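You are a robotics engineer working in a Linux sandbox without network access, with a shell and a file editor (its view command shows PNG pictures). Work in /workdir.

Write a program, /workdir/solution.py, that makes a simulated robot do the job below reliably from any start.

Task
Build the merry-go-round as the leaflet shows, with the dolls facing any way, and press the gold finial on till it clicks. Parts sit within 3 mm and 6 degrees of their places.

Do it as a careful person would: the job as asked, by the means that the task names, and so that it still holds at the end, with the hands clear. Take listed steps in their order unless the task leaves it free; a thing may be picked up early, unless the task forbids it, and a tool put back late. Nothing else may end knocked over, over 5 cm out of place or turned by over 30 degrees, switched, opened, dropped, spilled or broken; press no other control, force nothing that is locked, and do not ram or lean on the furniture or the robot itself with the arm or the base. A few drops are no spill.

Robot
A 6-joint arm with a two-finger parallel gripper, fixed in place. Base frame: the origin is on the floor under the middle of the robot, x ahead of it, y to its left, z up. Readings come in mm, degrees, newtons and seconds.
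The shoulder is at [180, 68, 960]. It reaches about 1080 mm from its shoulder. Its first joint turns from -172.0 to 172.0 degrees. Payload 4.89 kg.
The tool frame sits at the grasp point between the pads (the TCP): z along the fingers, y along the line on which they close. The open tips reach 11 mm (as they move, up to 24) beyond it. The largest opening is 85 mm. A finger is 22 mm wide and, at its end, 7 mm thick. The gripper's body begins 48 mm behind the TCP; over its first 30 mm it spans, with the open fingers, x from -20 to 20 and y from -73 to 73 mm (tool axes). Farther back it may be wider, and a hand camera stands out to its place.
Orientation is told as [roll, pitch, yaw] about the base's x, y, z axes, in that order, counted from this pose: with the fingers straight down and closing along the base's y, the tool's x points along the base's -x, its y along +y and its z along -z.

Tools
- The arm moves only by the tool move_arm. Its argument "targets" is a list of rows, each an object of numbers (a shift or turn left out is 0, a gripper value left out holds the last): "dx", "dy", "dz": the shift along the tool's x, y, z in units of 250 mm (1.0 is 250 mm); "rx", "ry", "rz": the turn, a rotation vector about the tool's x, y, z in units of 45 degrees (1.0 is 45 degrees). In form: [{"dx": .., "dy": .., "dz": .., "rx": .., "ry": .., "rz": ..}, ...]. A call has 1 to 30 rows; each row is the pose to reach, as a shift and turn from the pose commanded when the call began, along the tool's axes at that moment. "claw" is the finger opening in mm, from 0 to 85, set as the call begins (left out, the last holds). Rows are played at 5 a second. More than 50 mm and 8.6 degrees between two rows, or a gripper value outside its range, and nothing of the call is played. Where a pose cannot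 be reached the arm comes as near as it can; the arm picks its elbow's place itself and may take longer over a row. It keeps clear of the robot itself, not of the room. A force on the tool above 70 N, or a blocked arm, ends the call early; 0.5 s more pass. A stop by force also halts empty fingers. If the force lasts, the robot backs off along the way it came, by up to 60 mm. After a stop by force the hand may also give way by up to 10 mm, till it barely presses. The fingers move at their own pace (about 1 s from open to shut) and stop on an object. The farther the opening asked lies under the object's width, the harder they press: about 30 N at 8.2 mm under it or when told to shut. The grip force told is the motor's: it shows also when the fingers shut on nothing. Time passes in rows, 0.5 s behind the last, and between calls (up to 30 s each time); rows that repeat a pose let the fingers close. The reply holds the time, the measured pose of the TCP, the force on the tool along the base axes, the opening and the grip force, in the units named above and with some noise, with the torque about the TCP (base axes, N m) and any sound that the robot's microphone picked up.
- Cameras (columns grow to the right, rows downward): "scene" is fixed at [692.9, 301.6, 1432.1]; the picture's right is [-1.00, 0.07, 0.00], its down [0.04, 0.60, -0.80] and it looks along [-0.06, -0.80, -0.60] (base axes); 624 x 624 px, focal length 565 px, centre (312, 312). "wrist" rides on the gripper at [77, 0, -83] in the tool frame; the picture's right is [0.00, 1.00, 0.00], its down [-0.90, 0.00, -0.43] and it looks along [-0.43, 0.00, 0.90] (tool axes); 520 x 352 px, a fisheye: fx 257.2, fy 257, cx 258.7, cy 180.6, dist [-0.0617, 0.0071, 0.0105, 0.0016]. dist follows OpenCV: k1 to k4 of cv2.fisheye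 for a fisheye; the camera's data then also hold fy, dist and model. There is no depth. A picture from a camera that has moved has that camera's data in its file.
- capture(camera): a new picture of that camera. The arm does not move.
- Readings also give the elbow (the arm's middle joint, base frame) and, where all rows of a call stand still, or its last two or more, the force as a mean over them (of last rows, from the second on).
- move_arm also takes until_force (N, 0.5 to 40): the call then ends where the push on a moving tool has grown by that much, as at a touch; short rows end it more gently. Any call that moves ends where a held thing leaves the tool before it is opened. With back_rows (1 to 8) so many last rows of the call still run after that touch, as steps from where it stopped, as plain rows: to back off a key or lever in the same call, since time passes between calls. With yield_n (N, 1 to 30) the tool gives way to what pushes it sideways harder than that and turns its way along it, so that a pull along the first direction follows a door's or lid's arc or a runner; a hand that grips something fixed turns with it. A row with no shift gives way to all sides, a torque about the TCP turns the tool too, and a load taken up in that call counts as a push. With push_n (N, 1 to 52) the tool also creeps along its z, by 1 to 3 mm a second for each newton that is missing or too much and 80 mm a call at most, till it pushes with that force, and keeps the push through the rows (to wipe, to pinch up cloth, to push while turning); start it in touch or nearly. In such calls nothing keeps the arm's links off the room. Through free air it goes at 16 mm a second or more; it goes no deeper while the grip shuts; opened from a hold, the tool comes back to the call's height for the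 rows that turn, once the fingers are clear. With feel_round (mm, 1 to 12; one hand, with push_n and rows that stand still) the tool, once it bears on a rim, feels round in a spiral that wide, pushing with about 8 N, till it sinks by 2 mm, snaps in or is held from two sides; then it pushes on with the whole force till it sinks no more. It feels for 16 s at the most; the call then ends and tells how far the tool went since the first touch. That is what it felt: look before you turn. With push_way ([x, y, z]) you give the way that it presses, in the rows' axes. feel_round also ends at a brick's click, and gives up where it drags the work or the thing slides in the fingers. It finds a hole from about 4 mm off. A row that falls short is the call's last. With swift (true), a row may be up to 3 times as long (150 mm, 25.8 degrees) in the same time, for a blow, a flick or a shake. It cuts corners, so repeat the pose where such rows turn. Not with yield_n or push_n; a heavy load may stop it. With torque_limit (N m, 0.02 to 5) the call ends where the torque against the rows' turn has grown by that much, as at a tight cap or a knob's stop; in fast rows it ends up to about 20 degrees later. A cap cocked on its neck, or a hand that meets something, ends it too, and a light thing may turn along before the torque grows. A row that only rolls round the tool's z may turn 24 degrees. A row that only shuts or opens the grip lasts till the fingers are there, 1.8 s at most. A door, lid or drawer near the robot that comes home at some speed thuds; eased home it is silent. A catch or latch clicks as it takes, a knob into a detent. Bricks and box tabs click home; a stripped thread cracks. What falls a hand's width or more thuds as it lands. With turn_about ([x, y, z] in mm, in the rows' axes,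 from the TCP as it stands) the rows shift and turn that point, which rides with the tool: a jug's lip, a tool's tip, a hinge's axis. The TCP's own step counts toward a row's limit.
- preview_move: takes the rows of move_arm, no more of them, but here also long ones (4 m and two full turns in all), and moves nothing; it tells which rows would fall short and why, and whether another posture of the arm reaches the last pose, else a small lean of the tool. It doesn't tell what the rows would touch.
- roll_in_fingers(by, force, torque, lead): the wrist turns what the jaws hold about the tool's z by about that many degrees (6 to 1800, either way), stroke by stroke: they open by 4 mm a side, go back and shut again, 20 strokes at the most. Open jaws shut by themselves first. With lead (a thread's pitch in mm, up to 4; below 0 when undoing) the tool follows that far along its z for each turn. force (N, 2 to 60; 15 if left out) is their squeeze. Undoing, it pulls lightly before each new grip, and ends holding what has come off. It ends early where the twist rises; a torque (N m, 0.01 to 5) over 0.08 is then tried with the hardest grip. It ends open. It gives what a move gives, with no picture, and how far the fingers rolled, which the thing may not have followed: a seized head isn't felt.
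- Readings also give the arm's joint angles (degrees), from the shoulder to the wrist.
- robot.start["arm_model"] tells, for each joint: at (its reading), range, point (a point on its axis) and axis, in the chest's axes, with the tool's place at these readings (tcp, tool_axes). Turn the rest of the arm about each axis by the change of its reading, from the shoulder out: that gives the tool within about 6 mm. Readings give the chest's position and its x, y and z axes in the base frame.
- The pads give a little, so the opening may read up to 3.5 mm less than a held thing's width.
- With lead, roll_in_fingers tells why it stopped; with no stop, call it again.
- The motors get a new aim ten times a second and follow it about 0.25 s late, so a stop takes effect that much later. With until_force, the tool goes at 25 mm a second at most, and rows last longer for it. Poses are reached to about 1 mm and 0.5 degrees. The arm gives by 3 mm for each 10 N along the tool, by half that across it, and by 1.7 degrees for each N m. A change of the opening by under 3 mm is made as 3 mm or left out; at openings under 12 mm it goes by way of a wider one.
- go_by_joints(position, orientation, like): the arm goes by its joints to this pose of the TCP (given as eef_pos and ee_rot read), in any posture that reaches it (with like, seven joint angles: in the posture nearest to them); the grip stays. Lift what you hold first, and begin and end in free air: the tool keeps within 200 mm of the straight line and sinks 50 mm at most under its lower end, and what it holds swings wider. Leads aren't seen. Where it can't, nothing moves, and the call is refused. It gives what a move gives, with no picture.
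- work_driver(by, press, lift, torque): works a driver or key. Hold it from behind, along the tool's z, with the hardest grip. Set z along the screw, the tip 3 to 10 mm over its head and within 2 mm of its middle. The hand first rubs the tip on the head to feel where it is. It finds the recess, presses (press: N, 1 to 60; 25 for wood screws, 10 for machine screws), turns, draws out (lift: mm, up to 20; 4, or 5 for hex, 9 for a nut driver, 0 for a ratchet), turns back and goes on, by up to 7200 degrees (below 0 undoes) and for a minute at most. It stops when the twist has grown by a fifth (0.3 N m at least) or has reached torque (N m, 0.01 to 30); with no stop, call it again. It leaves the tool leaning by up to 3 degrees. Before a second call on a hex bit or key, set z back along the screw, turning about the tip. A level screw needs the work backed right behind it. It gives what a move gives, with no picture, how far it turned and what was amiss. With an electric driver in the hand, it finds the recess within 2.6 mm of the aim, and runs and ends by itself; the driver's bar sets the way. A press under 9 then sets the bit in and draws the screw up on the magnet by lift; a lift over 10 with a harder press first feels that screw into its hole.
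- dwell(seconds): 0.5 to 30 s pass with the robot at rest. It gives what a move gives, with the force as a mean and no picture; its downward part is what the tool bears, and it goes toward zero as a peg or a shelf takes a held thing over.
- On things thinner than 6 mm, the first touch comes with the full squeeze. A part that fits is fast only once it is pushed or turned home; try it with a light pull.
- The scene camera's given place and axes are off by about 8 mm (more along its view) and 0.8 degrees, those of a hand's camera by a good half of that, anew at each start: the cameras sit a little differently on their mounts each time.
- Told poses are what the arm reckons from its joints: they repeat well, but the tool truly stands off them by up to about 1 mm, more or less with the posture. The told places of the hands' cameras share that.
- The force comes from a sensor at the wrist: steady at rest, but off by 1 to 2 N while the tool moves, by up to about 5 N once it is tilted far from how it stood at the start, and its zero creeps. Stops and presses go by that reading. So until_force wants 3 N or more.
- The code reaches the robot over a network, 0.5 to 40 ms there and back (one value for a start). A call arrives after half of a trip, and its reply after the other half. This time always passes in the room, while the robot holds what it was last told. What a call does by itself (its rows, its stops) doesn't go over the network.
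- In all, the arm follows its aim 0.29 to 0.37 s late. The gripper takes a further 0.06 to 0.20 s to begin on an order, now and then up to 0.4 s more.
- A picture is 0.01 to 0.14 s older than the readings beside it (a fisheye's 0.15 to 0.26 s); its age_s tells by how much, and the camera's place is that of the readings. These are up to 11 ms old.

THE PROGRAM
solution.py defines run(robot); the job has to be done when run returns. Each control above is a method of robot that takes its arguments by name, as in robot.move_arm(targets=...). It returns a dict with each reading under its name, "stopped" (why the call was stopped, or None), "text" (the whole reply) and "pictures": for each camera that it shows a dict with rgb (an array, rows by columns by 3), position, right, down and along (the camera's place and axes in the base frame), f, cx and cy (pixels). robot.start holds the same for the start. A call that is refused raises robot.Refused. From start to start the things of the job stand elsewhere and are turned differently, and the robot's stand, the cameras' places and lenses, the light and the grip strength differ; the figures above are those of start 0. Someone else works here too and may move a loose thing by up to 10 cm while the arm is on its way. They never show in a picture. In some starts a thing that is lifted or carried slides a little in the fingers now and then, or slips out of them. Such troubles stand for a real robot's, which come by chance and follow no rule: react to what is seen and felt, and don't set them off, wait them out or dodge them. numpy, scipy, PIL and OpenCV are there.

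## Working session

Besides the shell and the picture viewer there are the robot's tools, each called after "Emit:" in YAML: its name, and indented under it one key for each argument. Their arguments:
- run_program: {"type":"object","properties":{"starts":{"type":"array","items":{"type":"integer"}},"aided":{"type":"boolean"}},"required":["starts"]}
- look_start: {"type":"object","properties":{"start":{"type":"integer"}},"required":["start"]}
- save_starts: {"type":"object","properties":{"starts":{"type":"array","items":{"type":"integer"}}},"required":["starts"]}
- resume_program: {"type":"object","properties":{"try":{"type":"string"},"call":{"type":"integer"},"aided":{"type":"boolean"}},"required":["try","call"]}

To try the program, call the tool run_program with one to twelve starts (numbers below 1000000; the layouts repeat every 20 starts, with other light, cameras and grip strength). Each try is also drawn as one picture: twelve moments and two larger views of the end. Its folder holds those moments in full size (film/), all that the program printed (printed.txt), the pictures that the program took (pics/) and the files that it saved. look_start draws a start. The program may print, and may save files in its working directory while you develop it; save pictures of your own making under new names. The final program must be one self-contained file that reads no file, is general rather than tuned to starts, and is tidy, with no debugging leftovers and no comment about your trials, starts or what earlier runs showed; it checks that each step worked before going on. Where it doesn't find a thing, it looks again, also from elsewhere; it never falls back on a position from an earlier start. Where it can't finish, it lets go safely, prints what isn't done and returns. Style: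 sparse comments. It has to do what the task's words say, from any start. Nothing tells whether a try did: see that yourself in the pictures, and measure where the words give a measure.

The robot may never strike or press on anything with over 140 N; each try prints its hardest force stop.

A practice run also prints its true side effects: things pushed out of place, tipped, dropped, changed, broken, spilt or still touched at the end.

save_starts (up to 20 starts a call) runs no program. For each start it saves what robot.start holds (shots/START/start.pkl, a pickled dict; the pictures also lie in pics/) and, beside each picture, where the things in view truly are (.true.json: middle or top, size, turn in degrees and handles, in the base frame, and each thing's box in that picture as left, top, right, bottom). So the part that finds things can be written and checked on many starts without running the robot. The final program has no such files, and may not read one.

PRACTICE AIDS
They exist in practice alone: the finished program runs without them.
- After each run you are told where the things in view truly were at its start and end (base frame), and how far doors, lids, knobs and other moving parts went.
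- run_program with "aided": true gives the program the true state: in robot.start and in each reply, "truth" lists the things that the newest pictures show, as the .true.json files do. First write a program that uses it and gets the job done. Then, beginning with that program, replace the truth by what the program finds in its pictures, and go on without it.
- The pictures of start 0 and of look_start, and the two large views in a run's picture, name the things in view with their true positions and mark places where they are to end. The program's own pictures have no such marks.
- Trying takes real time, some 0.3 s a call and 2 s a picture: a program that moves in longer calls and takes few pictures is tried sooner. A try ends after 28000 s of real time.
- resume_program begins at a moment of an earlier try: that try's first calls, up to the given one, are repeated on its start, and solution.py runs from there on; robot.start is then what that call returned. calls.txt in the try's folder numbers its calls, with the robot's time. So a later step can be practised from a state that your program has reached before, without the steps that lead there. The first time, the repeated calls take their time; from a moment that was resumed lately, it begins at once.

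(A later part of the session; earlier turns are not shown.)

```bash
cd /workdir; cat src/j_cell.py
```

```text
# ---------------------------------------------------------------- looking and moving

# Camera places (u, v, height) over the board with the tool's yaw from the board's and its lean.
SURVEY = ((-330, -90, 312, 90, 10), (-170, -60, 332, 0, 30), (0, -130, 342, 90, 0), (0, -20, 330, 90, -15),
          (170, -60, 332, 180, 30), (330, -90, 312, 90, 10), (250, -50, 292, 35, -15))


class Cell:
    """The robot with what it knows of the table."""

    def __init__(self, robot):
        self.robot, self.arm = robot, Arm(robot)
        wrist, (p, R) = View(robot.start["pictures"]["wrist"]), self.arm.pose
        self.camera = (R.T @ (wrist.told_p - p), R.T @ wrist.told_R)
        self.mount, self.grey, self.board = np.zeros(6), np.full(3, 110.0), None
        self.loose, self.built, self.held = [], [], None
        self.fixtures, self.rack, self.rack_full = np.zeros((0, 4)), np.zeros((0, 4)), True

    def look(self):
        picture = self.robot.capture(camera="wrist")["pictures"]["wrist"]
        told = View(picture)
        R = told.told_R @ self.camera[1].T
        view = View(picture, self.mount, (told.told_p - R @ self.camera[0], R), self.arm.gap)
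        view.balance(self.board, self.grey)
        self.grey = view.grey
        return view

    def others(self, part=None):
        return [other for other in self.loose + self.built if other is not part]

    def posts(self, without=(), extra=()):
        parts = [part for part in self.others() + list(extra) if part not in without]
        return np.vstack([self.fixtures, self.rack] + [posts_of(part) for part in parts])

    def ground(self, part=None):
        return Ground(self.board, self.others(part))

    def blanket(self, height):
        return np.array([[*self.board.centre[:2], 900.0, self.board.z + height]])

    def route(self, pose, opening):
        """The poses across that join the way up from here with the way down to a pose, clear of everything."""
        arm = self.arm
        posts = np.vstack([self.posts(), self.blanket(50 if apart(arm.aim[0], pose[0]) > 40 else -20)])
        fingers, body = hand_points(round(opening), round(min(opening, arm.gap)))
        between = [self.held.world(skin)[::2] for skin in self.held.shape.skins] if self.held else [fingers[::6] * [1, 0.5, 1], fingers[::6] * [1, 0, 1]]
        cloud = np.vstack([fingers[::3], body[::2]] + between)
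        cramped = max(arm.chain.solve([arm.aim])[1][0], -20)

        def free(poses):
            for dense in (poses, subdivided(poses, 4)):
                _, spare, links = arm.chain.solve(dense)
                needed = 6.0 if len(poses) < 3 else 10.0
                if spare.min() < min(-0.9, cramped - 1) or any(body_room(step, cloud, link, posts, self.board) < needed for step, link in zip(dense, links)):
                    return False
            return True

        def join(start, end, rises):
            for heights in rises:
                ends = [(np.r_[p[:2], max(p[2], height)], R) for (p, R), height in zip((start, end), heights)]
                for level in (True, False) if self.held else (False,):
                    across = arm.sweep(*ends, level)
                    if free(across):
                        return across
            return None

        ceilings = [arm.chain.ceiling(end) for end in (arm.aim, pose)]
        heights = np.arange(min(arm.aim[0][2], pose[0][2], self.board.z + 330), self.board.z + 340, 18)
        across = join(arm.aim, pose, [np.minimum(height, ceilings) for height in heights])
        if across:
            return across
        outward = unit(((arm.aim[0] + pose[0]) / 2 - arm.chain.points[0]) * [1, 1, 0])
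        for out, height, lean in ((640, 250, 0), (700, 300, 20), (560, 330, 0)):
            for yaw in (yaw_of(arm.aim[1]), yaw_of(pose[1]), bearing(outward)):
                via = (np.r_[(arm.chain.points[0] + outward * out)[:2], self.board.z + height], rot(np.cross(outward, UP) * lean) @ attitude(yaw))
                first = join(arm.aim, via, [(min(height, ceilings[0]), 0) for height in heights[::2]])
                second = first and join(via, pose, [(0, min(height, ceilings[1])) for height in heights[::2]])
                if second:
                    return first + second
        raise Trouble("there is no free way to the next pose")

    def travel(self, pose, claw=None):
        arm = self.arm
        options = {} if claw is None else {"claw": claw}
        top, *across = self.route(pose, max(arm.gap, claw or 0))
        if top[0][2] > arm.aim[0][2] + 0.5:
            arm.go(arm.line(top[0], step=35))
        if across[-1][0][2] > pose[0][2] + 0.5:
            arm.go(across, **options)
            across, options = arm.line(*pose, step=30), {}
        arm.go(across + [pose] * 2, **options)

    def room_at(self, pose):
        """The room round the wide open hand; none where it can't get."""
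        _, spare, links = self.arm.chain.solve([pose])
        return body_room(pose, np.vstack(hand_points(85, 0))[::2], links[0], self.posts(), self.board) if spare[0] > 0 else 0.0

    def look_from(self, eye, yaw, lean):
        R = attitude(yaw, lean)
        self.travel((eye - R @ self.camera[0], R), None if self.held else 85)
        return self.look()

    def look_at(self, point, earlier=(), distance=270.0):
        """A view of a point from a new side."""
        options = []
        for yaw in range(0, 360, 30):
            for lean in (0, -12, 50):
                R = attitude(yaw, lean)
                eye = point - distance * (R @ self.camera[1])[:, 2]
                novelty = min([angle_between(eye - point, view.p - point) for view in earlier] + [40])
                options.append((np.linalg.norm(turn_of(R @ self.arm.aim[1].T)) - 12 * novelty, (eye - R @ self.camera[0], R), (eye, yaw, lean)))
        options.sort(key=lambda option: option[0])
        for _, pose, place in options:
            if self.room_at(pose) > 20:
                return self.look_from(*place)
        raise Trouble("there is no place to look from")

    def look_round(self, point, count=3, distance=270.0):
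        views = []
        for _ in range(count):
            views.append(self.look_at(point, views, distance))
        return views

    def overview(self):
        return [self.look_from(self.board.world([u, v, height]), self.board.yaw + yaw, lean) for u, v, height, yaw, lean in SURVEY]

    def free_spots(self, radius, near, without=()):
        """Places on the board with this much room round them, the nearest first."""
        u, v = np.meshgrid(np.arange(-380.0, 381, 10), np.arange(-130.0, 111, 10))
        spots, posts = self.board.world(np.stack([u, v, 0 * u], -1).reshape(-1, 3)), self.posts(without)
        room = np.minimum((np.linalg.norm(spots[:, None, :2] - posts[:, :2], axis=-1) - posts[:, 2]).min(1), self.board.inset(spots) + 25)
        return spots[np.argsort(np.linalg.norm(spots - near, axis=1) + 30 * (radius - room).clip(0))]

    def touch_board(self):
        """The board's height as the shut fingertips feel it, or None."""
        arm = self.arm
        spot = self.free_spots(45, self.board.world([0, -100, 0]))[0]
        self.travel((spot + UP * (tip_reach(0) + 62), attitude(self.board.yaw + 90)), claw=0)
        touched = arm.shift(-52 * UP, step=5, until_force=6) or arm.shift(-18 * UP, step=1.5, until_force=4)
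        height = arm.pose[0][2] - tip_reach(0)
        arm.shift(60 * UP)
        return height if touched and abs(height - self.board.z) < 4 else None

    def survey(self):
        """Finds the board, the hand camera's mounting, the things to keep clear of and the parts."""
        scene = View(self.robot.start["pictures"]["scene"])
        for shift in ([0, 0, 60], [0, 120, 0], None):
            self.board = board_in_scene(scene)
            if self.board:
                break
            if shift is None:
                raise Stuck("the project board is not to be seen")
            self.arm.shift(np.array(shift, float))
            scene = View(self.robot.capture(camera="scene")["pictures"]["scene"])
        for _ in range(3):
            self.fixtures = self.blanket(AXLE_TOP + 5)
            views = self.overview()
            mount, self.board, agreeing, error = calibrate(views, self.board)
            say("calibration", agreeing, error, self.board.x)
            if agreeing > 300 and error < 0.45:
                break
        else:
            raise Stuck("the board's grid is not to be seen")
        for view in views + [scene]:
            view.balance(self.board, self.grey)
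        self.fixtures = np.vstack([leaflet_posts(self.board, find_leaflet(views + [scene], self.board)), cloth_posts(views, self.board)])
        self.loose = find_parts(KIT, views, self.board, [], self.fixtures)
        self.note_rack()
        height = self.touch_board()
        self.mount, self.board, _, _ = calibrate(views, self.board, height)
        say("board", self.board.x, "felt", height); say("mount", self.mount)
        self.loose = [self.refit(part, views) for part in self.loose]

    def note_rack(self):
        poles = [part for part in self.loose if part.sunk and part.score > SURE]
        if poles and self.rack_full:
            self.rack = rack_posts(poles)

    def note(self, part):
        """Enters a find; it may take the place of a more doubtful one."""
        doubted = [old for old in self.loose if old.kind == part.kind and old.score <= SURE]
        same = [old for old in doubted if overlap(old, part)]
        self.loose.append(part)
        if same or len(doubted) + (part.score <= SURE) > self.missing()[part.kind]:
            self.loose.remove(min((same or doubted) + [part], key=lambda old: (old.score, apart(old.p, part.p))))

    def refit(self, part, views, enough=0.0):
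        """A loose part's pose in new views; a fit that is not good enough competes with a fresh search on the spot."""
        fit = fit_loose(part, showing(views, part.middle), self.ground(part), self.others(part))
        if fit.score < enough:
            known = [other for other in self.others(part) if other.score > CONVINCING]
            for rival in find_parts(Counter([part.kind]), views, self.board, known, self.fixtures, part.middle * [1, 1, 0], part.shape.radius + 50):
                if rival.score > fit.score + 0.06:
                    return replace(rival, sunk=min(rival.sunk, part.sunk))
        return fit

    def missing(self):
        """How many parts of each kind are not known for sure to be somewhere."""
        known = self.built + [part for part in self.loose if part.score > SURE] + [self.held] * bool(self.held)
        return {kind: count - sum(part.kind == kind for part in known) for kind, count in KIT.items()}

    def take_stock(self, views, centre=None, reach=170.0, wanted=None):
        """Checks the loose parts that the views show and finds those that are missing, round a centre or anywhere."""
        for i, part in enumerate(self.loose):
            chief = part.kind == wanted and apart(part.middle, centre) < 10
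            near = [view for view in views if chief or in_sight(view, part, self.others(part))]
            if near and (centre is None or apart(part.middle, centre) < reach):
                fit = self.refit(part, near, CERTAIN if chief else SURE)
                say("   stock", part.kind, part.p, "->", fit.p, round(fit.score, 2))
                if fit.score > CONVINCING:
                    self.loose[i] = replace(fit, score=max(fit.score, part.score * (apart(fit.middle, part.middle) < 5)))
                elif fit.score < 0.25 or chief:
                    self.loose[i] = replace(part, score=0.0)
        if any(count > 0 for count in self.missing().values()):
            sure = self.built + [part for part in self.loose if part.score > SURE]
            for part in find_parts(self.missing(), views, self.board, sure, self.fixtures, centre, reach):
                self.note(part)
                say("   found", part.kind, part.stance, part.p, round(part.score, 2))
            self.note_rack()

    def examine(self, part):
        self.take_stock(self.look_round(part.middle, distance=240), part.middle, wanted=part.kind)

    def search(self, kind, centre):
        """Looks for the missing parts of a kind, first round a place and then all over the table."""
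        views = []
        for _ in range(3 if centre is not None else 0):
            views.append(self.look_at(np.r_[centre[:2], self.board.z], views))
            self.take_stock(views, centre, 220)
            if self.missing()[kind] <= 0:
                return
        self.take_stock(views + self.overview())
        for u, v in ((-300, 170), (300, 170), (0, 130), (-430, 0), (430, 0), (-250, -200), (250, -200), (0, -200)):
            if self.missing()[kind] <= 0:
                return
            spot = self.board.world([u, v, 0])
            self.take_stock(self.look_round(spot, 2, 300), spot, 220)
```

```bash
cd /workdir; cat src/h_arm.py src/i_grip.py
```

```text
# ---------------------------------------------------------------- the arm

WRIST_BACK, LINK_RADIUS = 242.0, 58.0
CLEAR_OF_ITSELF = np.array([[-112, -180, 0, -180, 12, -180], [180, 180, 180, 245, 151, 180]])[..., None]


def yaw_of(R):
    return np.degrees(np.arctan2(-R[..., 0, 1], R[..., 1, 1]))


class Chain:
    """The arm's joints: which poses it reaches, and where its links are then."""

    def __init__(self, start):
        model = start["arm_model"]
        origin, axes = np.array(start["chest position"]), np.array(start["chest axes"]).T
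        used = np.linalg.norm(model["axis"], axis=1) > 0.5
        self.rest, self.limits = np.array(model["at"])[used], np.array(model["range"])[used]
        self.limits = np.clip(self.limits, *CLEAR_OF_ITSELF)
        self.points = np.array(model["point"])[used] @ axes.T + origin
        self.axes = unit(np.array(model["axis"])[used]) @ axes.T
        self.tcp, self.tool = axes @ model["tcp"] + origin, axes @ np.array(model["tool_axes"]).T

    def forward(self, q):
        R, t = np.tile(np.eye(3), (len(q), 1, 1)), np.zeros((len(q), 3))
        points, axes = [], []
        for j in range(6):
            points.append(R @ self.points[j] + t)
            axes.append(R @ self.axes[j])
            turn = rot(axes[j] * (q[:, j:j + 1] - self.rest[j]))
            R, t = turn @ R, np.einsum("nij,nj->ni", turn, t - points[j]) + points[j]
        return R @ self.tcp + t, R @ self.tool, np.stack(points, 1), np.stack(axes, 1)

    def solve(self, poses):
        """For each pose: the joint angles, the degrees left to the nearest limit (below 0 if out of reach), the links."""
        p, R = np.array([pose[0] for pose in poses]), np.array([pose[1] for pose in poses])
        q = np.tile(self.rest, (len(p), 1))
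        swivel = wrap(bearing((p - WRIST_BACK * R[:, :, 2] - self.points[0]).T) - bearing(self.tcp - self.points[0]))
        q[:, 0] += swivel
        q[:, 5] += swivel - yaw_of(R) + yaw_of(self.tool)
        for _ in range(14):
            at, turned, points, axes = self.forward(q)
            error = np.c_[(p - at) / 300, np.radians(turn_of(R @ turned.transpose(0, 2, 1)))]
            J = np.concatenate([np.cross(axes, at[:, None] - points) / 300, axes], 2)
            step = np.degrees(np.linalg.solve(J @ J.transpose(0, 2, 1) + 1e-4 * np.eye(6), J @ error[..., None])[..., 0])
            q += step / np.maximum(1, np.abs(step).max(1, keepdims=True) / 25)
            q[:, 2] = np.maximum(q[:, 2], 4)
        q[:, 5] = wrap(q[:, 5])
        spare = np.minimum(q - self.limits[:, 0], self.limits[:, 1] - q).min(1) - 8
        wrist = p - WRIST_BACK * R[:, :, 2]
        spare = np.minimum(spare, (np.linalg.norm((wrist - self.points[0])[:, :2], axis=1) - 270) / 3)
        forearm = [points[:, 3] + share * (points[:, 2] - points[:, 3]) for share in (0, 0.15, 0.3, 0.5)]
        links = np.stack([wrist, (wrist + points[:, 4]) / 2, points[:, 4], (points[:, 4] + points[:, 3]) / 2] + forearm, 1)
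        return q, np.where(np.linalg.norm(error, axis=1) < 0.004, spare, -90.0), links

    def ceiling(self, pose):
        """How high the tool can rise straight from a pose."""
        rises = np.arange(0.0, 400, 15)
        spare = self.solve([(pose[0] + UP * rise, pose[1]) for rise in rises])[1]
        return pose[0][2] + rises[np.argmax(np.r_[spare[1:], -1] <= 0)]


class Arm:
    """Plays poses as rows and keeps the pose last commanded."""

    def __init__(self, robot):
        self.robot, self.chain, self.heard = robot, Chain(robot.start), ""
        self.read(robot.start)
        self.aim, self.mishaps = self.pose, []

    def dislike(self, pose):
        """A cost for poses like those in which something went wrong."""
        return sum(12.0 for p, R in self.mishaps if apart(p, pose[0]) < 50 and np.linalg.norm(turn_of(R.T @ pose[1])) < 28)

    def read(self, reply):
        self.heard += str(reply.get("heard", ""))
        self.reply, self.gap, self.force = reply, reply["finger_gap"], np.array(reply["contact_force"], float)
        self.pose = (np.array(reply["eef_pos"], float), Rotation.from_euler("xyz", reply["ee_rot"], degrees=True).as_matrix() @ DOWNWARD)

    def play(self, poses, **options):
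        """Returns why the motion was stopped, or None."""
        for first in range(0, len(poses), 30):
            p0, R0 = self.aim
            rows = [dict(zip(("dx", "dy", "dz", "rx", "ry", "rz"), np.r_[R0.T @ (p - p0) / 250, turn_of(R0.T @ R) / 45].tolist()))
                    for p, R in poses[first:first + 30]]
            try:
                self.read(self.robot.move_arm(targets=rows, **options))
            except self.robot.Refused as refusal:
                raise Trouble(f"the arm refused a move: {refusal}")
            self.aim = poses[first:first + 30][-1]
            stopped = self.reply["stopped"] or ("out of reach" if "out of reach" in self.reply["text"] else None)
            if stopped or "push_n" in options or "yield_n" in options:
                self.aim = self.pose
            if stopped:
                return stopped
        return None

    def go(self, poses, **options):
        stopped = self.play(poses, **options)
        if stopped:
            raise Trouble(f"a move was {stopped}")

    def line(self, p, R=None, step=40.0):
        """Poses on the straight way to a near pose."""
        p0, R0 = self.aim
        turn = np.zeros(3) if R is None else turn_of(R @ R0.T)
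        count = 1 + int(max(np.linalg.norm(p - p0) / step, np.linalg.norm(turn) / 8))
        return [(p0 + (p - p0) * share, rot(turn * share) @ R0) for share in np.arange(1, count + 1) / count]

    def shift(self, by, step=40.0, **options):
        return self.play(self.line(self.aim[0] + by, step=step), **options)

    def set_claw(self, opening):
        self.play([self.aim], claw=float(np.clip(opening, 0, 85)))
        for _ in range(3):
            before = self.gap
            self.play([self.aim])
            if abs(self.gap - before) < 0.3:
                break

    def sweep(self, start, end, level=False):
        """Poses from start to end, turned the way that the last joint allows.

        With level, the lean turns along with the yaw, which keeps a held part level; without, the wrist goes straighter.
        """
        (p0, R0), (p1, R1) = start, end
        q = self.chain.solve([start, end])[0]
        leans = [turn_of(swing(-UP, R[:, 2])) for R in (R0, R1)]
        yaws = [yaw_of(rot(-lean) @ R) for lean, R in zip(leans, (R0, R1))]
        rolled = (q[1, 0] - q[1, 5]) - (q[0, 0] - q[0, 5])
        yaw = rolled + wrap(yaws[1] - yaws[0] - rolled)
        change = rot(-UP * yaw * level) @ leans[1] - leans[0]
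        count = 1 + int(max(np.linalg.norm(p1 - p0) / 42, np.hypot(yaw, np.linalg.norm(change)) / 7.5))
        while True:
            poses = [(p0 + (p1 - p0) * t, rot(rot(UP * yaw * t * level) @ (leans[0] + change * t)) @ attitude(yaws[0] + yaw * t))
                     for t in np.linspace(0, 1, count + 1)]
            if max(np.linalg.norm(turn_of(a[1].T @ b[1])) for a, b in zip(poses, poses[1:])) < 8.2:
                return poses
            count += 1


def subdivided(poses, count):
    return [(p + (q - p) * share, rot(turn_of(S @ R.T) * share) @ R)
            for (p, R), (q, S) in zip(poses, poses[1:]) for share in np.arange(count) / count] + poses[-1:]


def distance_to(points, posts, board):
    """How near points come to the posts or the floor."""
    nearest = (points[:, 2] - board.floor(points)).min()
    low, high = points.min(0), points.max(0)
    posts = posts[(posts[:, 3] > low[2] - 30) & (np.maximum(low[:2] - posts[:, :2], posts[:, :2] - high[:2]).max(1) < posts[:, 2] + 30 + LINK_RADIUS)]
    if len(posts):
        points = points[points[:, 2] < posts[:, 3].max() + 30]
        side = np.hypot(points[:, :1] - posts[:, 0], points[:, 1:2] - posts[:, 1]) - posts[:, 2]
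        nearest = min(nearest, np.hypot(side.clip(0), (points[:, 2:] - posts[:, 3]).clip(0)).min())
    return nearest


def gap_beside(points, posts, board):
    """The sideways room that points have; none if they touch the floor."""
    if (points[:, 2] - board.floor(points)).min() < 0.4:
        return -1.0
    posts = posts[(posts[:, 3] > points[:, 2].min() - 0.4) & (np.linalg.norm(posts[:, :2] - points[0, :2], axis=1) < posts[:, 2] + 130)]
    side = np.hypot(points[:, :1] - posts[:, 0], points[:, 1:2] - posts[:, 1]) - posts[:, 2]
    return np.where(points[:, 2:] < posts[:, 3] + 0.4, side, 30.0).min(initial=30.0)


def body_room(pose, body, links, posts, board):
    return min(distance_to(body @ pose[1].T + pose[0], posts, board), distance_to(links - UP * LINK_RADIUS, posts + [0, 0, LINK_RADIUS, 0], board) + 4)


# ---------------------------------------------------------------- choosing grips

LIFT = 72.0


@dataclass
class Hold:
    """How a kind is gripped: on this radius between two heights, the pads no lower than lowest, by leans in order of liking."""
    radius: float
    zone: tuple
    lowest: float
    leans: tuple


ANY_LEAN = (0, 15, -15, 30, 45, -30, 56, -40, -50, 64)
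SLIM_LEAN = (0, 15, -15, -30, 58, 24, -40, 66, -50, 50, 40)
POLE_LEAN = (-15, -30, 0, 58, -40, 15, 66, -50, 50, 24, 40)
LYING_LEAN = (90, -90, 70, 110, -70, -110, 55, 125, -125, -55, 40, 140, -140, -40)
HOLDS = {
    "ring": Hold(20, (1, 8), 1.0, (54, 58, -40)),
    "deck": Hold(15, (17, 32), 17.2, (50, 55, -40)),
    "column": Hold(15, (15, 50), 12, (58, 52, 64, -40, 45, -50)),
    "red tub": Hold(20, (9, 22), 9, ANY_LEAN),
    "blue tub": Hold(20, (9, 22), 9, ANY_LEAN),
    "yellow doll": Hold(11, (13, 25), 13, SLIM_LEAN),
    "green doll": Hold(11, (13, 25), 13, SLIM_LEAN),
    "pole": Hold(5, (35, 65), 35, POLE_LEAN),
    "canopy": Hold(16, (38, 50), 38.2, ANY_LEAN),
    "collar": Hold(14, (1, 10), 1.0, ANY_LEAN),
    "finial": Hold(13.2, (8, 15), 0.0, (72, 64, 78, 55, 45, -45, -55)),
}


@dataclass
class Grip:
    """A planned grip: the tool's pose, the opening to come with, the part in the tool's frame and the last joint's angle."""
    pose: tuple
    opening: float
    held: Part
    roll: float
    cost: float


def seat_in_pads(kind, lean, down, drop):
    """Where the part's foot lies in the tool's frame; the pads end at most drop under the zone's middle, along down."""
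    hold = HOLDS[kind]
    tip, axis = tip_reach(2 * hold.radius), attitude(0, lean)[2]
    middle = np.mean(hold.zone)
    x, z = np.meshgrid(np.arange(-16, 16.1, 0.5), np.arange(tip - 30, tip + 4, 0.5))
    spots = np.stack([x.ravel(), 0 * x.ravel(), z.ravel()], 1)
    corners = np.array([[-11, 0, tip], [11, 0, tip]])[:, None] - spots
    allowed = (((corners @ -axis).max(0) <= middle - hold.lowest) | (abs(lean) >= 90)) & ((corners @ down).max(0) <= drop)
    line = spots[:, None] + (np.linspace(*hold.zone, 15) - middle)[:, None] * axis
    depth = np.minimum(11 - np.abs(line[..., 0]), np.minimum(tip - line[..., 2], line[..., 2] - tip + 36))
    merit = np.sqrt(depth.clip(0, 9)).mean(1) * allowed
    return (spots[merit.argmax()] - middle * axis, merit.max()) if merit.max() > 0.5 else (None, 0.0)


def tool_for(held, goal):
    R = goal.R @ held.R.T
    return goal.p - R @ held.p, R


def squared(held):
    """A held part, spun about its axis till its y lies along the pads' line."""
    x = unit(np.cross([0, 1, 0], held.axis))
    return replace(held, R=np.array([x, np.cross(held.axis, x), held.axis]).T)


def turned(part, step):
    turns = [rot(UP * turn) for turn in np.arange(0, 360, step)]
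    return [replace(part, p=part.middle + R @ (part.p - part.middle), R=R @ part.R) for R in turns]


def rate(chain, poses, helds, lift, rooms, posts, board, slack=0.0):
    """Grips for those poses where the hand fits with one of these rooms round the part, and can rise by lift."""
    width, posts = 2 * HOLDS[helds[0].kind].radius, posts - [0, 0, slack, slack]
    angles, spares, links = chain.solve(poses)
    above = chain.solve([(p + UP * lift, R) for p, R in poses])[1]
    spares = np.where(above > 0, np.minimum(spares, above + 5), -1)
    grips = []
    for i in np.flatnonzero(spares > 0):
        options = []
        for opening in width + np.array(rooms):
            fingers, body = hand_points(opening, width)
            beside = gap_beside(fingers @ poses[i][1].T + poses[i][0], posts, board)
            room = body_room(poses[i], body, links[i], posts, board) if beside > 1.5 else 0.0
            if room > 3.5 and distance_to(body @ poses[i][1].T + poses[i][0], posts_of(helds[i].carried(*poses[i])), board) > 3.5 - slack:
                cost = 30 * np.exp(-beside / 3) + 30 * np.exp(-room / 6) + 8 * np.exp(-spares[i] / 8) + 0.3 * (width + rooms[0] - opening)
                options.append(Grip(poses[i], opening, helds[i], angles[i, 5], cost))
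                if beside > (opening - width) / 2 - 2:
                    break
        grips += sorted(options, key=lambda grip: grip.cost)[:1]
    return grips


def picks_of(chain, part, lean, posts, ground):
    """The ways to take a part by one lean between the tool and the part's axis."""
    hold, shape = HOLDS[part.kind], part.shape
    poses, helds, extras, lying = [], [], [], part.stance == "lying"
    for end in [part] + [upside_down(part)] * shape.reversible:
        centre = end.at(np.mean(hold.zone))
        if lying:
            frame = rot(UP * bearing(end.axis)) @ rot([0, angle_between(end.axis, UP), 0])
            spins = [side + roll for side in (0, 180) for roll in (0, -15, 15, -30, 30)]
        elif shape.period:
            frame, spins = end.R, shape.marks[4] + np.arange(0, 360, 30)
        else:
            frame, spins = swing(UP, end.axis), np.arange(0, 360, 10)
        for spin in spins:
            R = frame @ rot(UP * spin) @ attitude(0, lean)
            if R[2, 2] > -0.3:
                continue
            # Beside a step in the floor the fingers may go down into the gap or stay above the step.
            sides = centre + np.array([[-1, 1]] * 2)[..., None] * R[:, 1] * (hold.radius + np.array([7, 18])[:, None, None])
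            levels = np.maximum(ground.level(sides), ground.level(centre) if lying else -np.inf)
            for level in levels[:1 + (levels[1] > levels[0]).any()]:
                foot, merit = seat_in_pads(part.kind, lean, -R[2], (sides[0, :, 2] - level).min() - 1.0)
                if foot is not None:
                    poses.append((end.p - R @ foot, R))
                    held = replace(end.within(*poses[-1]), sunk=0.0)
                    helds.append(held if shape.period and not lying else squared(held))
                    extras.append(25 * abs(R[2, 1]) + 3 * (3 - merit))
    grips = rate(chain, poses, helds, LIFT, (18, 10), posts, ground.board) if poses else []
    return [replace(grip, cost=grip.cost + extras[helds.index(grip.held)]) for grip in grips]


def places_for(chain, held, goals, posts, board, slack=0.0):
    """The ways to set a held part down in one of these poses."""
    lift = max(board.z + AXLE_TOP + 20 - goals[0].p[2], 50)
    return rate(chain, [tool_for(held, goal) for goal in goals], [held] * len(goals), lift, (7,), posts, board, slack)


def plan_grip(arm, part, goals, leans, posts, ground):
    """The best way to take a part such that it can be set down in one of the goals, or None."""
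    best = None
    for rank, lean in enumerate(leans):
        if best and best.cost < 2.0 * rank + 4:
            break
        picks = [replace(grip, cost=grip.cost + 2.0 * rank + arm.dislike(grip.pose) + np.linalg.norm(turn_of(grip.pose[1] @ arm.aim[1].T)) / 30)
                 for grip in picks_of(arm.chain, part, lean, posts, ground)]
        known = {}
        for grip in sorted(picks, key=lambda grip: grip.cost)[:10]:
            if best and best.cost < grip.cost:
                break
            key = (*grip.held.p.round(1), *grip.held.R[:, 0].round(2))
            if key not in known:
                known[key] = places_for(arm.chain, grip.held, goals, posts, ground.board)
            total = grip.cost + min((place.cost + abs(place.roll - grip.roll) / 60 for place in known[key]), default=np.inf)
            if total < (best.cost if best else np.inf):
                best = replace(grip, cost=total)
    return best
```

```bash
cd /workdir; cat src/a_base.py src/c_hand.py; cat dbg.py rec.py; cat ed.py st.py
```

```text
"""Builds the toy merry-go-round of the leaflet and presses its finial on."""
import itertools
from collections import Counter
from dataclasses import dataclass, field, replace
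from functools import lru_cache

import cv2
import numpy as np
from scipy import ndimage as ndi
from scipy.optimize import least_squares, minimize
from scipy.spatial.transform import Rotation

UP = np.array([0.0, 0.0, 1.0])
DOWNWARD = np.diag([-1.0, 1.0, -1.0])


class Trouble(Exception):
    """A step did not work; it may be tried again."""


class Stuck(Exception):
    """The job cannot go on."""


def unit(v):
    return v / (np.linalg.norm(v, axis=-1, keepdims=True) + 1e-12)


def rot(vector):
    return Rotation.from_rotvec(vector, degrees=True).as_matrix()


def turn_of(matrix):
    return Rotation.from_matrix(matrix).as_rotvec(degrees=True)


def heading(angle):
    return np.array([np.cos(np.radians(angle)), np.sin(np.radians(angle)), 0.0])


def bearing(v):
    return np.degrees(np.arctan2(v[1], v[0]))


def wrap(angle, period=360.0):
    return (angle + period / 2) % period - period / 2


def apart(a, b):
    return float(np.hypot(a[0] - b[0], a[1] - b[1]))


def angle_between(a, b):
    return float(np.degrees(np.arccos(np.clip(unit(a) @ unit(b), -1, 1))))


def swing(a, b):
    """The shortest rotation that takes direction a to b."""
    axis = np.cross(a, b)
    if np.linalg.norm(axis) < 1e-9:
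        axis = np.cross(a, [0.6, 0.8, 0.1])
    return rot(unit(axis) * angle_between(a, b))


def attitude(yaw, lean=0.0):
    """Tool axes; a positive lean brings the hand camera over the fingertips."""
    return rot(UP * yaw) @ rot([0, lean, 0]) @ DOWNWARD


def ramp(x, low, high):
    return np.clip((x - low) / (high - low), 0, 1)


# ---------------------------------------------------------------- the hand's shape

CAMERA_AT = np.array([77.0, 0.0, -83.0])


def tip_reach(gap):
    """How far the fingertips stand beyond the TCP at an opening."""
    return 11.0 + 0.93 * (np.sqrt(57.15 ** 2 - (gap / 2 - 4.9) ** 2) - 43.0)


def hand_boxes(gap, fingers_only=False, tip=None):
    tip, half = tip or tip_reach(gap), gap / 2
    boxes = []
    for low, high in (((-11, half, tip - 24), (11, half + 7.5, tip)),
                      ((-11, half, tip - 38), (11, half + 13, tip - 24)),
                      ((-15, half + 4, tip - 52), (15, half + 30, tip - 34)),
                      ((-19.5, half / 2 + 4, -62), (19.5, half / 2 + 52, tip - 48)),
                      ((-19.5, 0, -100), (19.5, half / 3 + 59, -58))):
        boxes += [(low, high), ((low[0], -high[1], low[2]), (high[0], -low[1], high[2]))]
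    boxes.append(((-20, -38, -85), (20, 38, -48)))
    if not fingers_only:
        boxes += [((-53, -17, -118), (-30, 17, -83)), ((64, -13, -112), (94, 13, -80)), ((35, -7, -130), (70, 7, -103))]
    return [(np.array(low, float), np.array(high, float)) for low, high in boxes]


def box_corners(low, high):
    return np.array([[x, y, z] for x in (low[0], high[0]) for y in (low[1], high[1]) for z in (low[2], high[2])])


@lru_cache(maxsize=64)
def hand_points(gap, closing_to):
    """Points on the fingers' ends and on the rest of the hand, in the tool's frame."""
    clouds = []
    for i, (low, high) in enumerate(hand_boxes(gap, tip=tip_reach(closing_to))):
        ticks = [np.linspace(a, b, 2 + int((b - a) / (4.5 if i < 4 else 9))) for a, b in zip(low, high)]
        points = np.stack(np.meshgrid(*ticks), -1).reshape(-1, 3)
        clouds.append(points[(np.isclose(points, low) | np.isclose(points, high)).any(1)])
    barrel = [37.5 * heading(a) - depth * UP for a in range(0, 360, 15) for depth in range(85, 201, 12)]
    return np.vstack(clouds[:4]), np.vstack(clouds[4:] + [barrel])
def hb(h):
    return f"foot{h.p.round(1)} lean{np.degrees(np.arctan2(h.axis[0], -h.axis[2])):.1f} s{h.score:.2f}"
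_NAMES = {'bearing ring':'ring','round deck':'deck','striped centre column':'column','yellow peg doll':'yellow doll','green peg doll':'green doll','canopy pole':'pole','striped canopy':'canopy','gold finial':'finial','blue collar':'collar','merry-go-round plinth':'plinth'}
def true_of(cell, kind):
    return [(o['centre'], o['yaw'], o.get('tilt')) for o in getattr(cell.robot, 'truth', None) or [] if _NAMES.get(o['name'], o['name']) == kind]
def true_held(cell, view):
    mid = cell.held.carried(*view.tool).middle
    t = sorted(true_of(cell, cell.held.kind), key=lambda o: np.linalg.norm(o[0] - mid))
    return (str((view.tool[1].T @ (t[0][0] - mid)).round(1)), t[0][2]) if t else None
import pickle as _pickle, traceback as _tb, time as _time, re as _re
np.set_printoptions(precision=2, suppress=True, linewidth=200)
_LOG = []
_OUT = open("trace.txt", "w")
def say(*a):
    print(*[round(float(x), 2) if isinstance(x, (float, np.floating)) else x for x in a], file=_OUT, flush=True)
class _Rec:
    def __init__(s, robot):
        s._r = robot; s.Refused = robot.Refused; s.start = robot.start; s.n = 0; s.truth = robot.start.get("truth")
        _LOG.append(("start", {}, s._pack(robot.start)))
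    def _pack(s, r):
        r = dict(r)
        r["pictures"] = {k: dict(v, rgb=cv2.imencode(".png", np.asarray(v["rgb"]))[1]) for k, v in (r.get("pictures") or {}).items()}
        return r
    def __getattr__(s, name):
        def call(**k):
            s.n += 1
            try: r = getattr(s._r, name)(**k)
            except s.Refused as e:
                _LOG.append((name, k, str(e))); say(f"  #{s.n} {name} REFUSED", e); raise
            _LOG.append((name, k, s._pack(r)))
            if r.get("truth") is not None: s.truth = r["truth"]
            if name == "capture": say(f"  #{s.n} capture")
            else:
                extra = [l for l in r["text"].split("\n") if l.split(":")[0] not in ("time","eef_pos","ee_rot","contact_force","torque","finger_gap","gripper_force","joint angles","elbow","chest position","chest axes","joints allow a turn about the tool's z of","truth","mean force") and not l.startswith("stopped")]
                say(f"  #{s.n} t{r['time']} n{len(k.get('targets', []))}", {a: b for a, b in k.items() if a != "targets"} or "", r["eef_pos"], r["ee_rot"], "F", r["contact_force"], "g", r["finger_gap"], r["gripper_force"], (r["stopped"] or "").replace("the force on the tool changed by as much as was asked; the commanded pose now lies on the row's line, as far along as the tool got","TOUCH"), "MF%s" % r["mean force"] if "mean force" in r else "", extra or "", "")
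            return r
        return call
_run = run
def run(robot):
    r = _Rec(robot)
    try: _run(r)
    except Exception:
        say(_tb.format_exc()); print(_tb.format_exc()[-600:])
    finally:
        _pickle.dump(_LOG, open("replies.pkl", "wb"))
def sub(f,a,b,n=1):
    p='/workdir/src/'+f+'.py'; s=open(p).read()
    assert s.count(a)==n,(f,s.count(a),a[:80])
    open(p,'w').write(s.replace(a,b))
"""st.py RUN N SNAP: replays with a source snapshot up to call N and pickles the job's state (plain data)"""
import sys,pickle,replay,numpy as np
run,n=sys.argv[1],int(sys.argv[2])
src=open(f'runs/{run}/solution.py').read().split('import pickle as _pickle')[0]
g={'__name__':'sol','say':lambda *a:None}; exec(compile(src,'/tmp/sol_st.py','exec'),g)
r=replay.Replay(run,n,False)
try: g['run'](r)
except replay.End as e: fr=replay.frames(e)
j=fr['run']['job']; P=lambda p:p and (p.kind,p.p,p.R,p.score,p.stance,p.sunk)
pickle.dump(dict(start=r.start,board=j.board.x,mount=j.mount,loose=[P(p) for p in j.loose],held=P(j.held),done=[g['SEATS'].index(s) for s in j.done],centre=j.centre,turn=j.turn,fixtures=j.fixtures,rack=j.rack,aim=j.arm.aim,pose=j.arm.pose,gap=j.arm.gap,grey=j.grey,truth=r.truth),open(f'runs/{run}/state{n}.pkl','wb'))
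```

```bash
cd /workdir; cat t_peck.py; ./py t_peck.py finial 016 | cut -c1-260 | head -70
```

```text
import re,glob,sys,numpy as np
from scipy.spatial.transform import Rotation as Ro
np.set_printoptions(precision=1,suppress=True,linewidth=200)
want=sys.argv[1]
for f in sorted(sum([glob.glob(f'runs/{r}_start*/trace.txt') for r in sys.argv[2:]],[])):
    kind=None; rows=[]; out=[]
    def flush():
        global rows
        if rows and kind==want:
            a=np.array(rows); print(f[5:16],'n',len(a),'last',a[-1],'| held',held,'| toy',toy,'yaw',round(yaw),'| low', a[np.argsort(a[:,2])[:3]].ravel() if len(a)>12 else '')
        rows=[]
    for l in open(f):
        if l.startswith('====='): flush(); kind=re.search(r"kind='(.*?)'",l)[1]
        if l.startswith('TROUBLE'): flush()
        if l.startswith('held') and not rows: held=re.sub(r'\s+',' ',re.search(r'held foot(.*?) s',l)[1]+' -> '+re.search(r'best foot(.*?) s',l)[1])
        if l.startswith('toy') and not rows: toy=re.search(r' s (\S+) moved',l)[1]
        m=re.match(r'  #\d+ t.*?\] \[(.*?)\] F',l)
        if m: R=Ro.from_euler('xyz',[float(x) for x in m[1].split(',')],degrees=True).as_matrix()@np.diag([-1.,1,-1])
        if l.startswith('  sunk'):
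            p=np.array(re.search(r'\[(.*?)\]',l)[1].split(),float); y=R[:,1]; d=np.cross([0,0,1],y); yaw=np.degrees(np.arctan2(-R[0,1],R[1,1]))
            rows.append([p@d,p@y,p[2]])
    flush()
016_start47 n 28 last [  1.5   1.3 177.5] | held [-11.3 0. 17.5] lean71.2 -> [-10.7 0.5 18. ] lean71.2 | toy 0.33 yaw 176 | low [  0.9   1.2 176.2   0.8   1.  176.6   1.    1.3 176.9]
016_start47 n 2 last [ -0.2   0.9 173.1] | held [-12.8 0. 17.6] lean71.6 -> [-12.6 0.7 17.2] lean73.8 | toy 0.37 yaw -114 | low 
016_start49 n 28 last [ -0.2   2.8 178.9] | held [-13.2 -0. 17.6] lean71.8 -> [-13.2 0.2 16.6] lean74.2 | toy 0.49 yaw -115 | low [ -0.4  -0.3 176.7  -1.1  -1.8 177.   -0.6  -0.7 177.1]
016_start49 n 18 last [  1.2   0.9 172.6] | held [-13.4 0. 17.4] lean71.9 -> [-13.5 0. 16.8] lean74.5 | toy 0.5 yaw -145 | low [  1.2   0.9 172.6   1.3  -0.2 176.9   1.3  -0.5 177.2]
016_start50 n 28 last [  0.3   1.8 177.6] | held [-11. 0. 25.1] lean71.9 -> [-10.3 0.5 25.4] lean71.3 | toy 0.52 yaw -135 | low [  2.   -1.  175.8   1.4  -0.8 175.9   1.5   0.1 176. ]
016_start50 n 5 last [  0.2  -1.1 171.2] | held [-13.1 0. 18.5] lean71.7 -> [-13.1 0.4 18.2] lean73.8 | toy 0.14 yaw 175 | low 
016_start53 n 5 last [  0.7   0.3 172.7] | held [-14.1 -0. 17.2] lean72.4 -> [-13.5 0.2 17.1] lean73.4 | toy 0.33 yaw -115 | low 
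016_start55 n 2 last [ -0.   -0.4 174.2] | held [-12.6 -0. 17.2] lean72.2 -> [-11.9 -0.3 17.3] lean73.9 | toy 0.41 yaw 165 | low 
016_start58 n 7 last [  0.1   0.9 169.4] | held [-14.2 -0. 17.1] lean71.9 -> [-13.8 0.3 16.8] lean73.8 | toy 0.0 yaw -125 | low 
016_start59 n 2 last [  0.4   0.7 174.6] | held [-14.2 -0. 18. ] lean71.8 -> [-14. 0.3 17.7] lean72.0 | toy 0.2 yaw 165 | low 
016_start60 n 28 last [  0.7  -1.5 179.3] | held [-13.8 -0. 17.6] lean72.2 -> [-13.8 -0.3 17.4] lean72.9 | toy 0.27 yaw 95 | low [ -0.2  -0.2 177.9  -0.3  -0.5 177.9  -0.2   1.1 178. ]
016_start60 n 26 last [  1.2  -0.4 173.4] | held [-12.6 -0. 20. ] lean63.9 -> [-12.1 -0.3 20.3] lean63.9 | toy 0.78 yaw -126 | low [  1.2  -0.4 173.4   1.5  -0.4 177.7   1.7  -0.8 178. ]
016_start61 n 1 last [ -0.   -0.3 172. ] | held [-13.7 -0. 17.1] lean71.8 -> [-13.7 0.9 16.8] lean73.5 | toy 0.25 yaw -116 | low 
016_start64 n 1 last [  0.7   0.2 173.9] | held [-12. 0. 17.7] lean72.1 -> [-11.7 0.4 17.4] lean74.1 | toy 0.0 yaw 166 | low 
016_start68 n 5 last [ -0.2   1.6 173.8] | held [-13.3 -0. 16.9] lean72.4 -> [-13.8 0.1 15.5] lean75.3 | toy 0.25 yaw -125 | low 
```

```bash
cd /workdir; cat src/d_board.py | head -50; sed -n 1,120p src/e_parts.py
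```

```text
# ---------------------------------------------------------------- the board

BOARD_HALF = np.array([430.0, 170.0])
BOARD_THICK = 8.0
GRID_STEP = np.array([49.78, 49.35])


class Board:
    """The grey project board: u runs along it, v away from the robot."""

    def __init__(self, x):
        self.x = np.array(x, float)
        self.centre, self.z, self.yaw = self.x[:3], self.x[2], self.x[3]
        self.axes = rot(UP * self.yaw)

    def world(self, local):
        return np.asarray(local, float) @ self.axes.T + self.centre

    def local(self, points):
        return (points - self.centre) @ self.axes

    def inset(self, points):
        """How far points lie inside the board's edge."""
        return (BOARD_HALF - np.abs(self.local(points)[..., :2])).min(-1)

    def floor(self, points):
        return np.where(self.inset(points) > 0, self.z, self.z - BOARD_THICK)


def outline_score(views, x, margin):
    along, across = np.linspace(-0.95, 0.95, 30), np.linspace(-0.9, 0.9, 20)
    edge = np.array([(a, s, 0, s) for s in (-1, 1) for a in along] + [(s, a, s, 0) for s in (-1, 1) for a in across])
    offsets = np.array([0.3, 0.65, 1.0, -0.3, -0.65, -1.0])[:, None, None] * margin
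    flat = edge[:, :2] * BOARD_HALF + offsets * edge[:, 2:]
    points = Board(x).world(np.concatenate([flat, 0 * flat[..., :1]], -1))
    total = 0.0
    for view in views:
        uv = view.project(points)
        green = view.sample(view.colour("table"), uv)
        total += ((green[:3] - green[3:]) * view.shows(uv).all(0)).mean()
    return total / len(views)


def fit_outline(views, x, margins):
    for margin in margins:
        start = x + np.vstack([np.zeros(4), np.diag([margin, margin, margin, margin / 8]) / 2])
        x = minimize(lambda y: -outline_score(views, y, margin), x, method="Nelder-Mead",
                     options=dict(initial_simplex=start, xatol=0.5, fatol=1e-3)).x
    return x, outline_score(views, x, margins[-1])

# ---------------------------------------------------------------- the parts

def ball(radius, height):
    return [(radius * np.sin(a), height - radius * np.cos(a)) for a in np.linspace(0.15, np.pi - 0.15, 11)]


@dataclass
class Shape:
    """A turned part: convex pieces as (colour, [(radius, height)]), rims as (x, y, height, radius, bright side, facing).

    A pattern that repeats every period degrees has marks: (colour, sign, radius, height, angle, width in degrees).
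    """
    pieces: list
    rims: list = field(default_factory=list)
    period: float = 0.0
    marks: tuple = ()
    reversible: bool = False

    def __post_init__(self):
        self.radius = max(r for _, outline in self.pieces for r, _ in outline)
        self.height = max(h for _, outline in self.pieces for _, h in outline)
        turn = np.linspace(0, 2 * np.pi, 96 if self.radius > 30 else 40, endpoint=False)
        self.colour = self.pieces[0][0]
        self.skins = [np.array([(r * np.cos(a), r * np.sin(a), h) for r, h in outline for a in turn]) for _, outline in self.pieces]


def tube(colour, radius, height, bore, *pattern):
    rims = [(0, 0, height, bore, -1, 1), (0, 0, 0, bore, -1, -1)]
    if colour == "white":
        rims += [(0, 0, height, radius, 1, 1), (0, 0, 0, radius, 1, -1)]
    return Shape([(colour, [(radius, 0), (radius, height)])], rims, *pattern, reversible=True)


def tub(colour):
    return Shape([(colour, [(18.3, 0), (19.6, 0.6), (20.1, 2), (20.1, 20), (19.6, 21.4), (18.3, 22)])], [(0, 0, 22, 12.3, -1, 1)])


def doll(colour):
    return Shape([(colour, [(10.8, 0), (10.8, 19.2), (6, 37)]), ("head", ball(10.3, 45.7))])


DECK_TOP, SEAT_CIRCLE, POLE_CIRCLE = 16.0, 56.0, 76.0
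AXLE_TOP, PLINTH_TOP = 178.0, 18.0

SHAPES = {
    "plinth": Shape([("teal", [(70, 0), (70, 11.5), (60, 16), (30, PLINTH_TOP)]),
                     ("warm", [(5, PLINTH_TOP), (5, AXLE_TOP - 11), (4, AXLE_TOP)])]),
    "ring": tube("white", 19.5, 8, 5.5),
    "deck": Shape([("wood", [(89, 0), (89, DECK_TOP)]), (None, [(15, DECK_TOP), (15, 32)])],
                  [(0, 0, DECK_TOP, 89, 1, 1), (0, 0, 32, 5.5, -1, 1)]
                  + [(*(SEAT_CIRCLE * heading(90 * i))[:2], DECK_TOP, 20.6, -1, 1) for i in range(4)]
                  + [(*(POLE_CIRCLE * heading(45 + 90 * i))[:2], DECK_TOP, 5.5, -1, 1) for i in range(4)],
                  90, ("light", -1, POLE_CIRCLE, DECK_TOP, 45, 8)),
    "column": tube("striped", 15, 56.3, 5.3, 60, ("orange", 1, 10.5, 56, 15, 30)),
    "red tub": tub("red"),
    "blue tub": tub("blue"),
    "yellow doll": doll("yellow"),
    "green doll": doll("green"),
    "pole": Shape([("white", [(5, 0), (5, 84)])], reversible=True),
    "canopy": Shape([("canopy", [(94, 0), (94, 11.5), (17, 36.5)]), (None, [(16, 36), (16, 50)])], [(0, 0, 50, 5.5, -1, 1)],
                    60, ("red", 1, 65, 21, 15, 30)),
    "collar": Shape([("blue", [(12.5, 0), (14, 5), (12.5, 10)])], [(0, 0, 10, 6.3, -1, 1), (0, 0, 0, 6.3, -1, -1)], reversible=True),
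    "finial": Shape([("yellow", [(10, 0), (12.2, 4), (13.3, 10), (13.3, 13), (12, 20), (7.4, 26)]), ("yellow", [(7.4, 26), (1.3, 36.5)])], [(0, 0, 0, 4.5, -1, -1)]),
}


@dataclass(eq=False)
class Part:
    """A part's pose: p is the middle of its foot, R's third column its axis."""
    kind: str
    p: np.ndarray
    R: np.ndarray
    score: float = 0.0
    stance: str = "upright"
    sunk: float = 0.0

    @property
    def shape(self):
        return SHAPES[self.kind]

    @property
    def axis(self):
        return self.R[:, 2]

    @property
    def middle(self):
        return self.at(self.shape.height / 2)

    def at(self, height):
        return self.p + self.axis * height

    def world(self, local):
        return local @ self.R.T + self.p

    def carried(self, p, R):
        return replace(self, p=R @ self.p + p, R=R @ self.R)

    def within(self, p, R):
        return replace(self, p=R.T @ (self.p - p), R=R.T @ self.R)


def outlines(part, eye):
    """Each piece's outline as seen from a point: (corners in a flat view, corners on the part)."""
    toward = unit(part.middle - eye)
    if part.shape.radius > 30 and np.linalg.norm(part.middle - eye) < 220:
        toward = unit(toward + unit(-part.axis * np.sign((eye - part.p) @ part.axis)))
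    frame = swing(UP, toward)

    def flat(points):
        q = (points - eye) @ frame
        return (q[:, :2] / np.maximum(q[:, 2:], 0.05 * np.linalg.norm(q, axis=1, keepdims=True)) * 1000).astype(np.float32)

    hulls = []
    for skin in part.shape.skins:
        seen = flat(part.world(skin))
        order = cv2.convexHull(seen, returnPoints=False)[:, 0]
        hulls.append((seen[order], skin[order]))
    return flat, hulls
```

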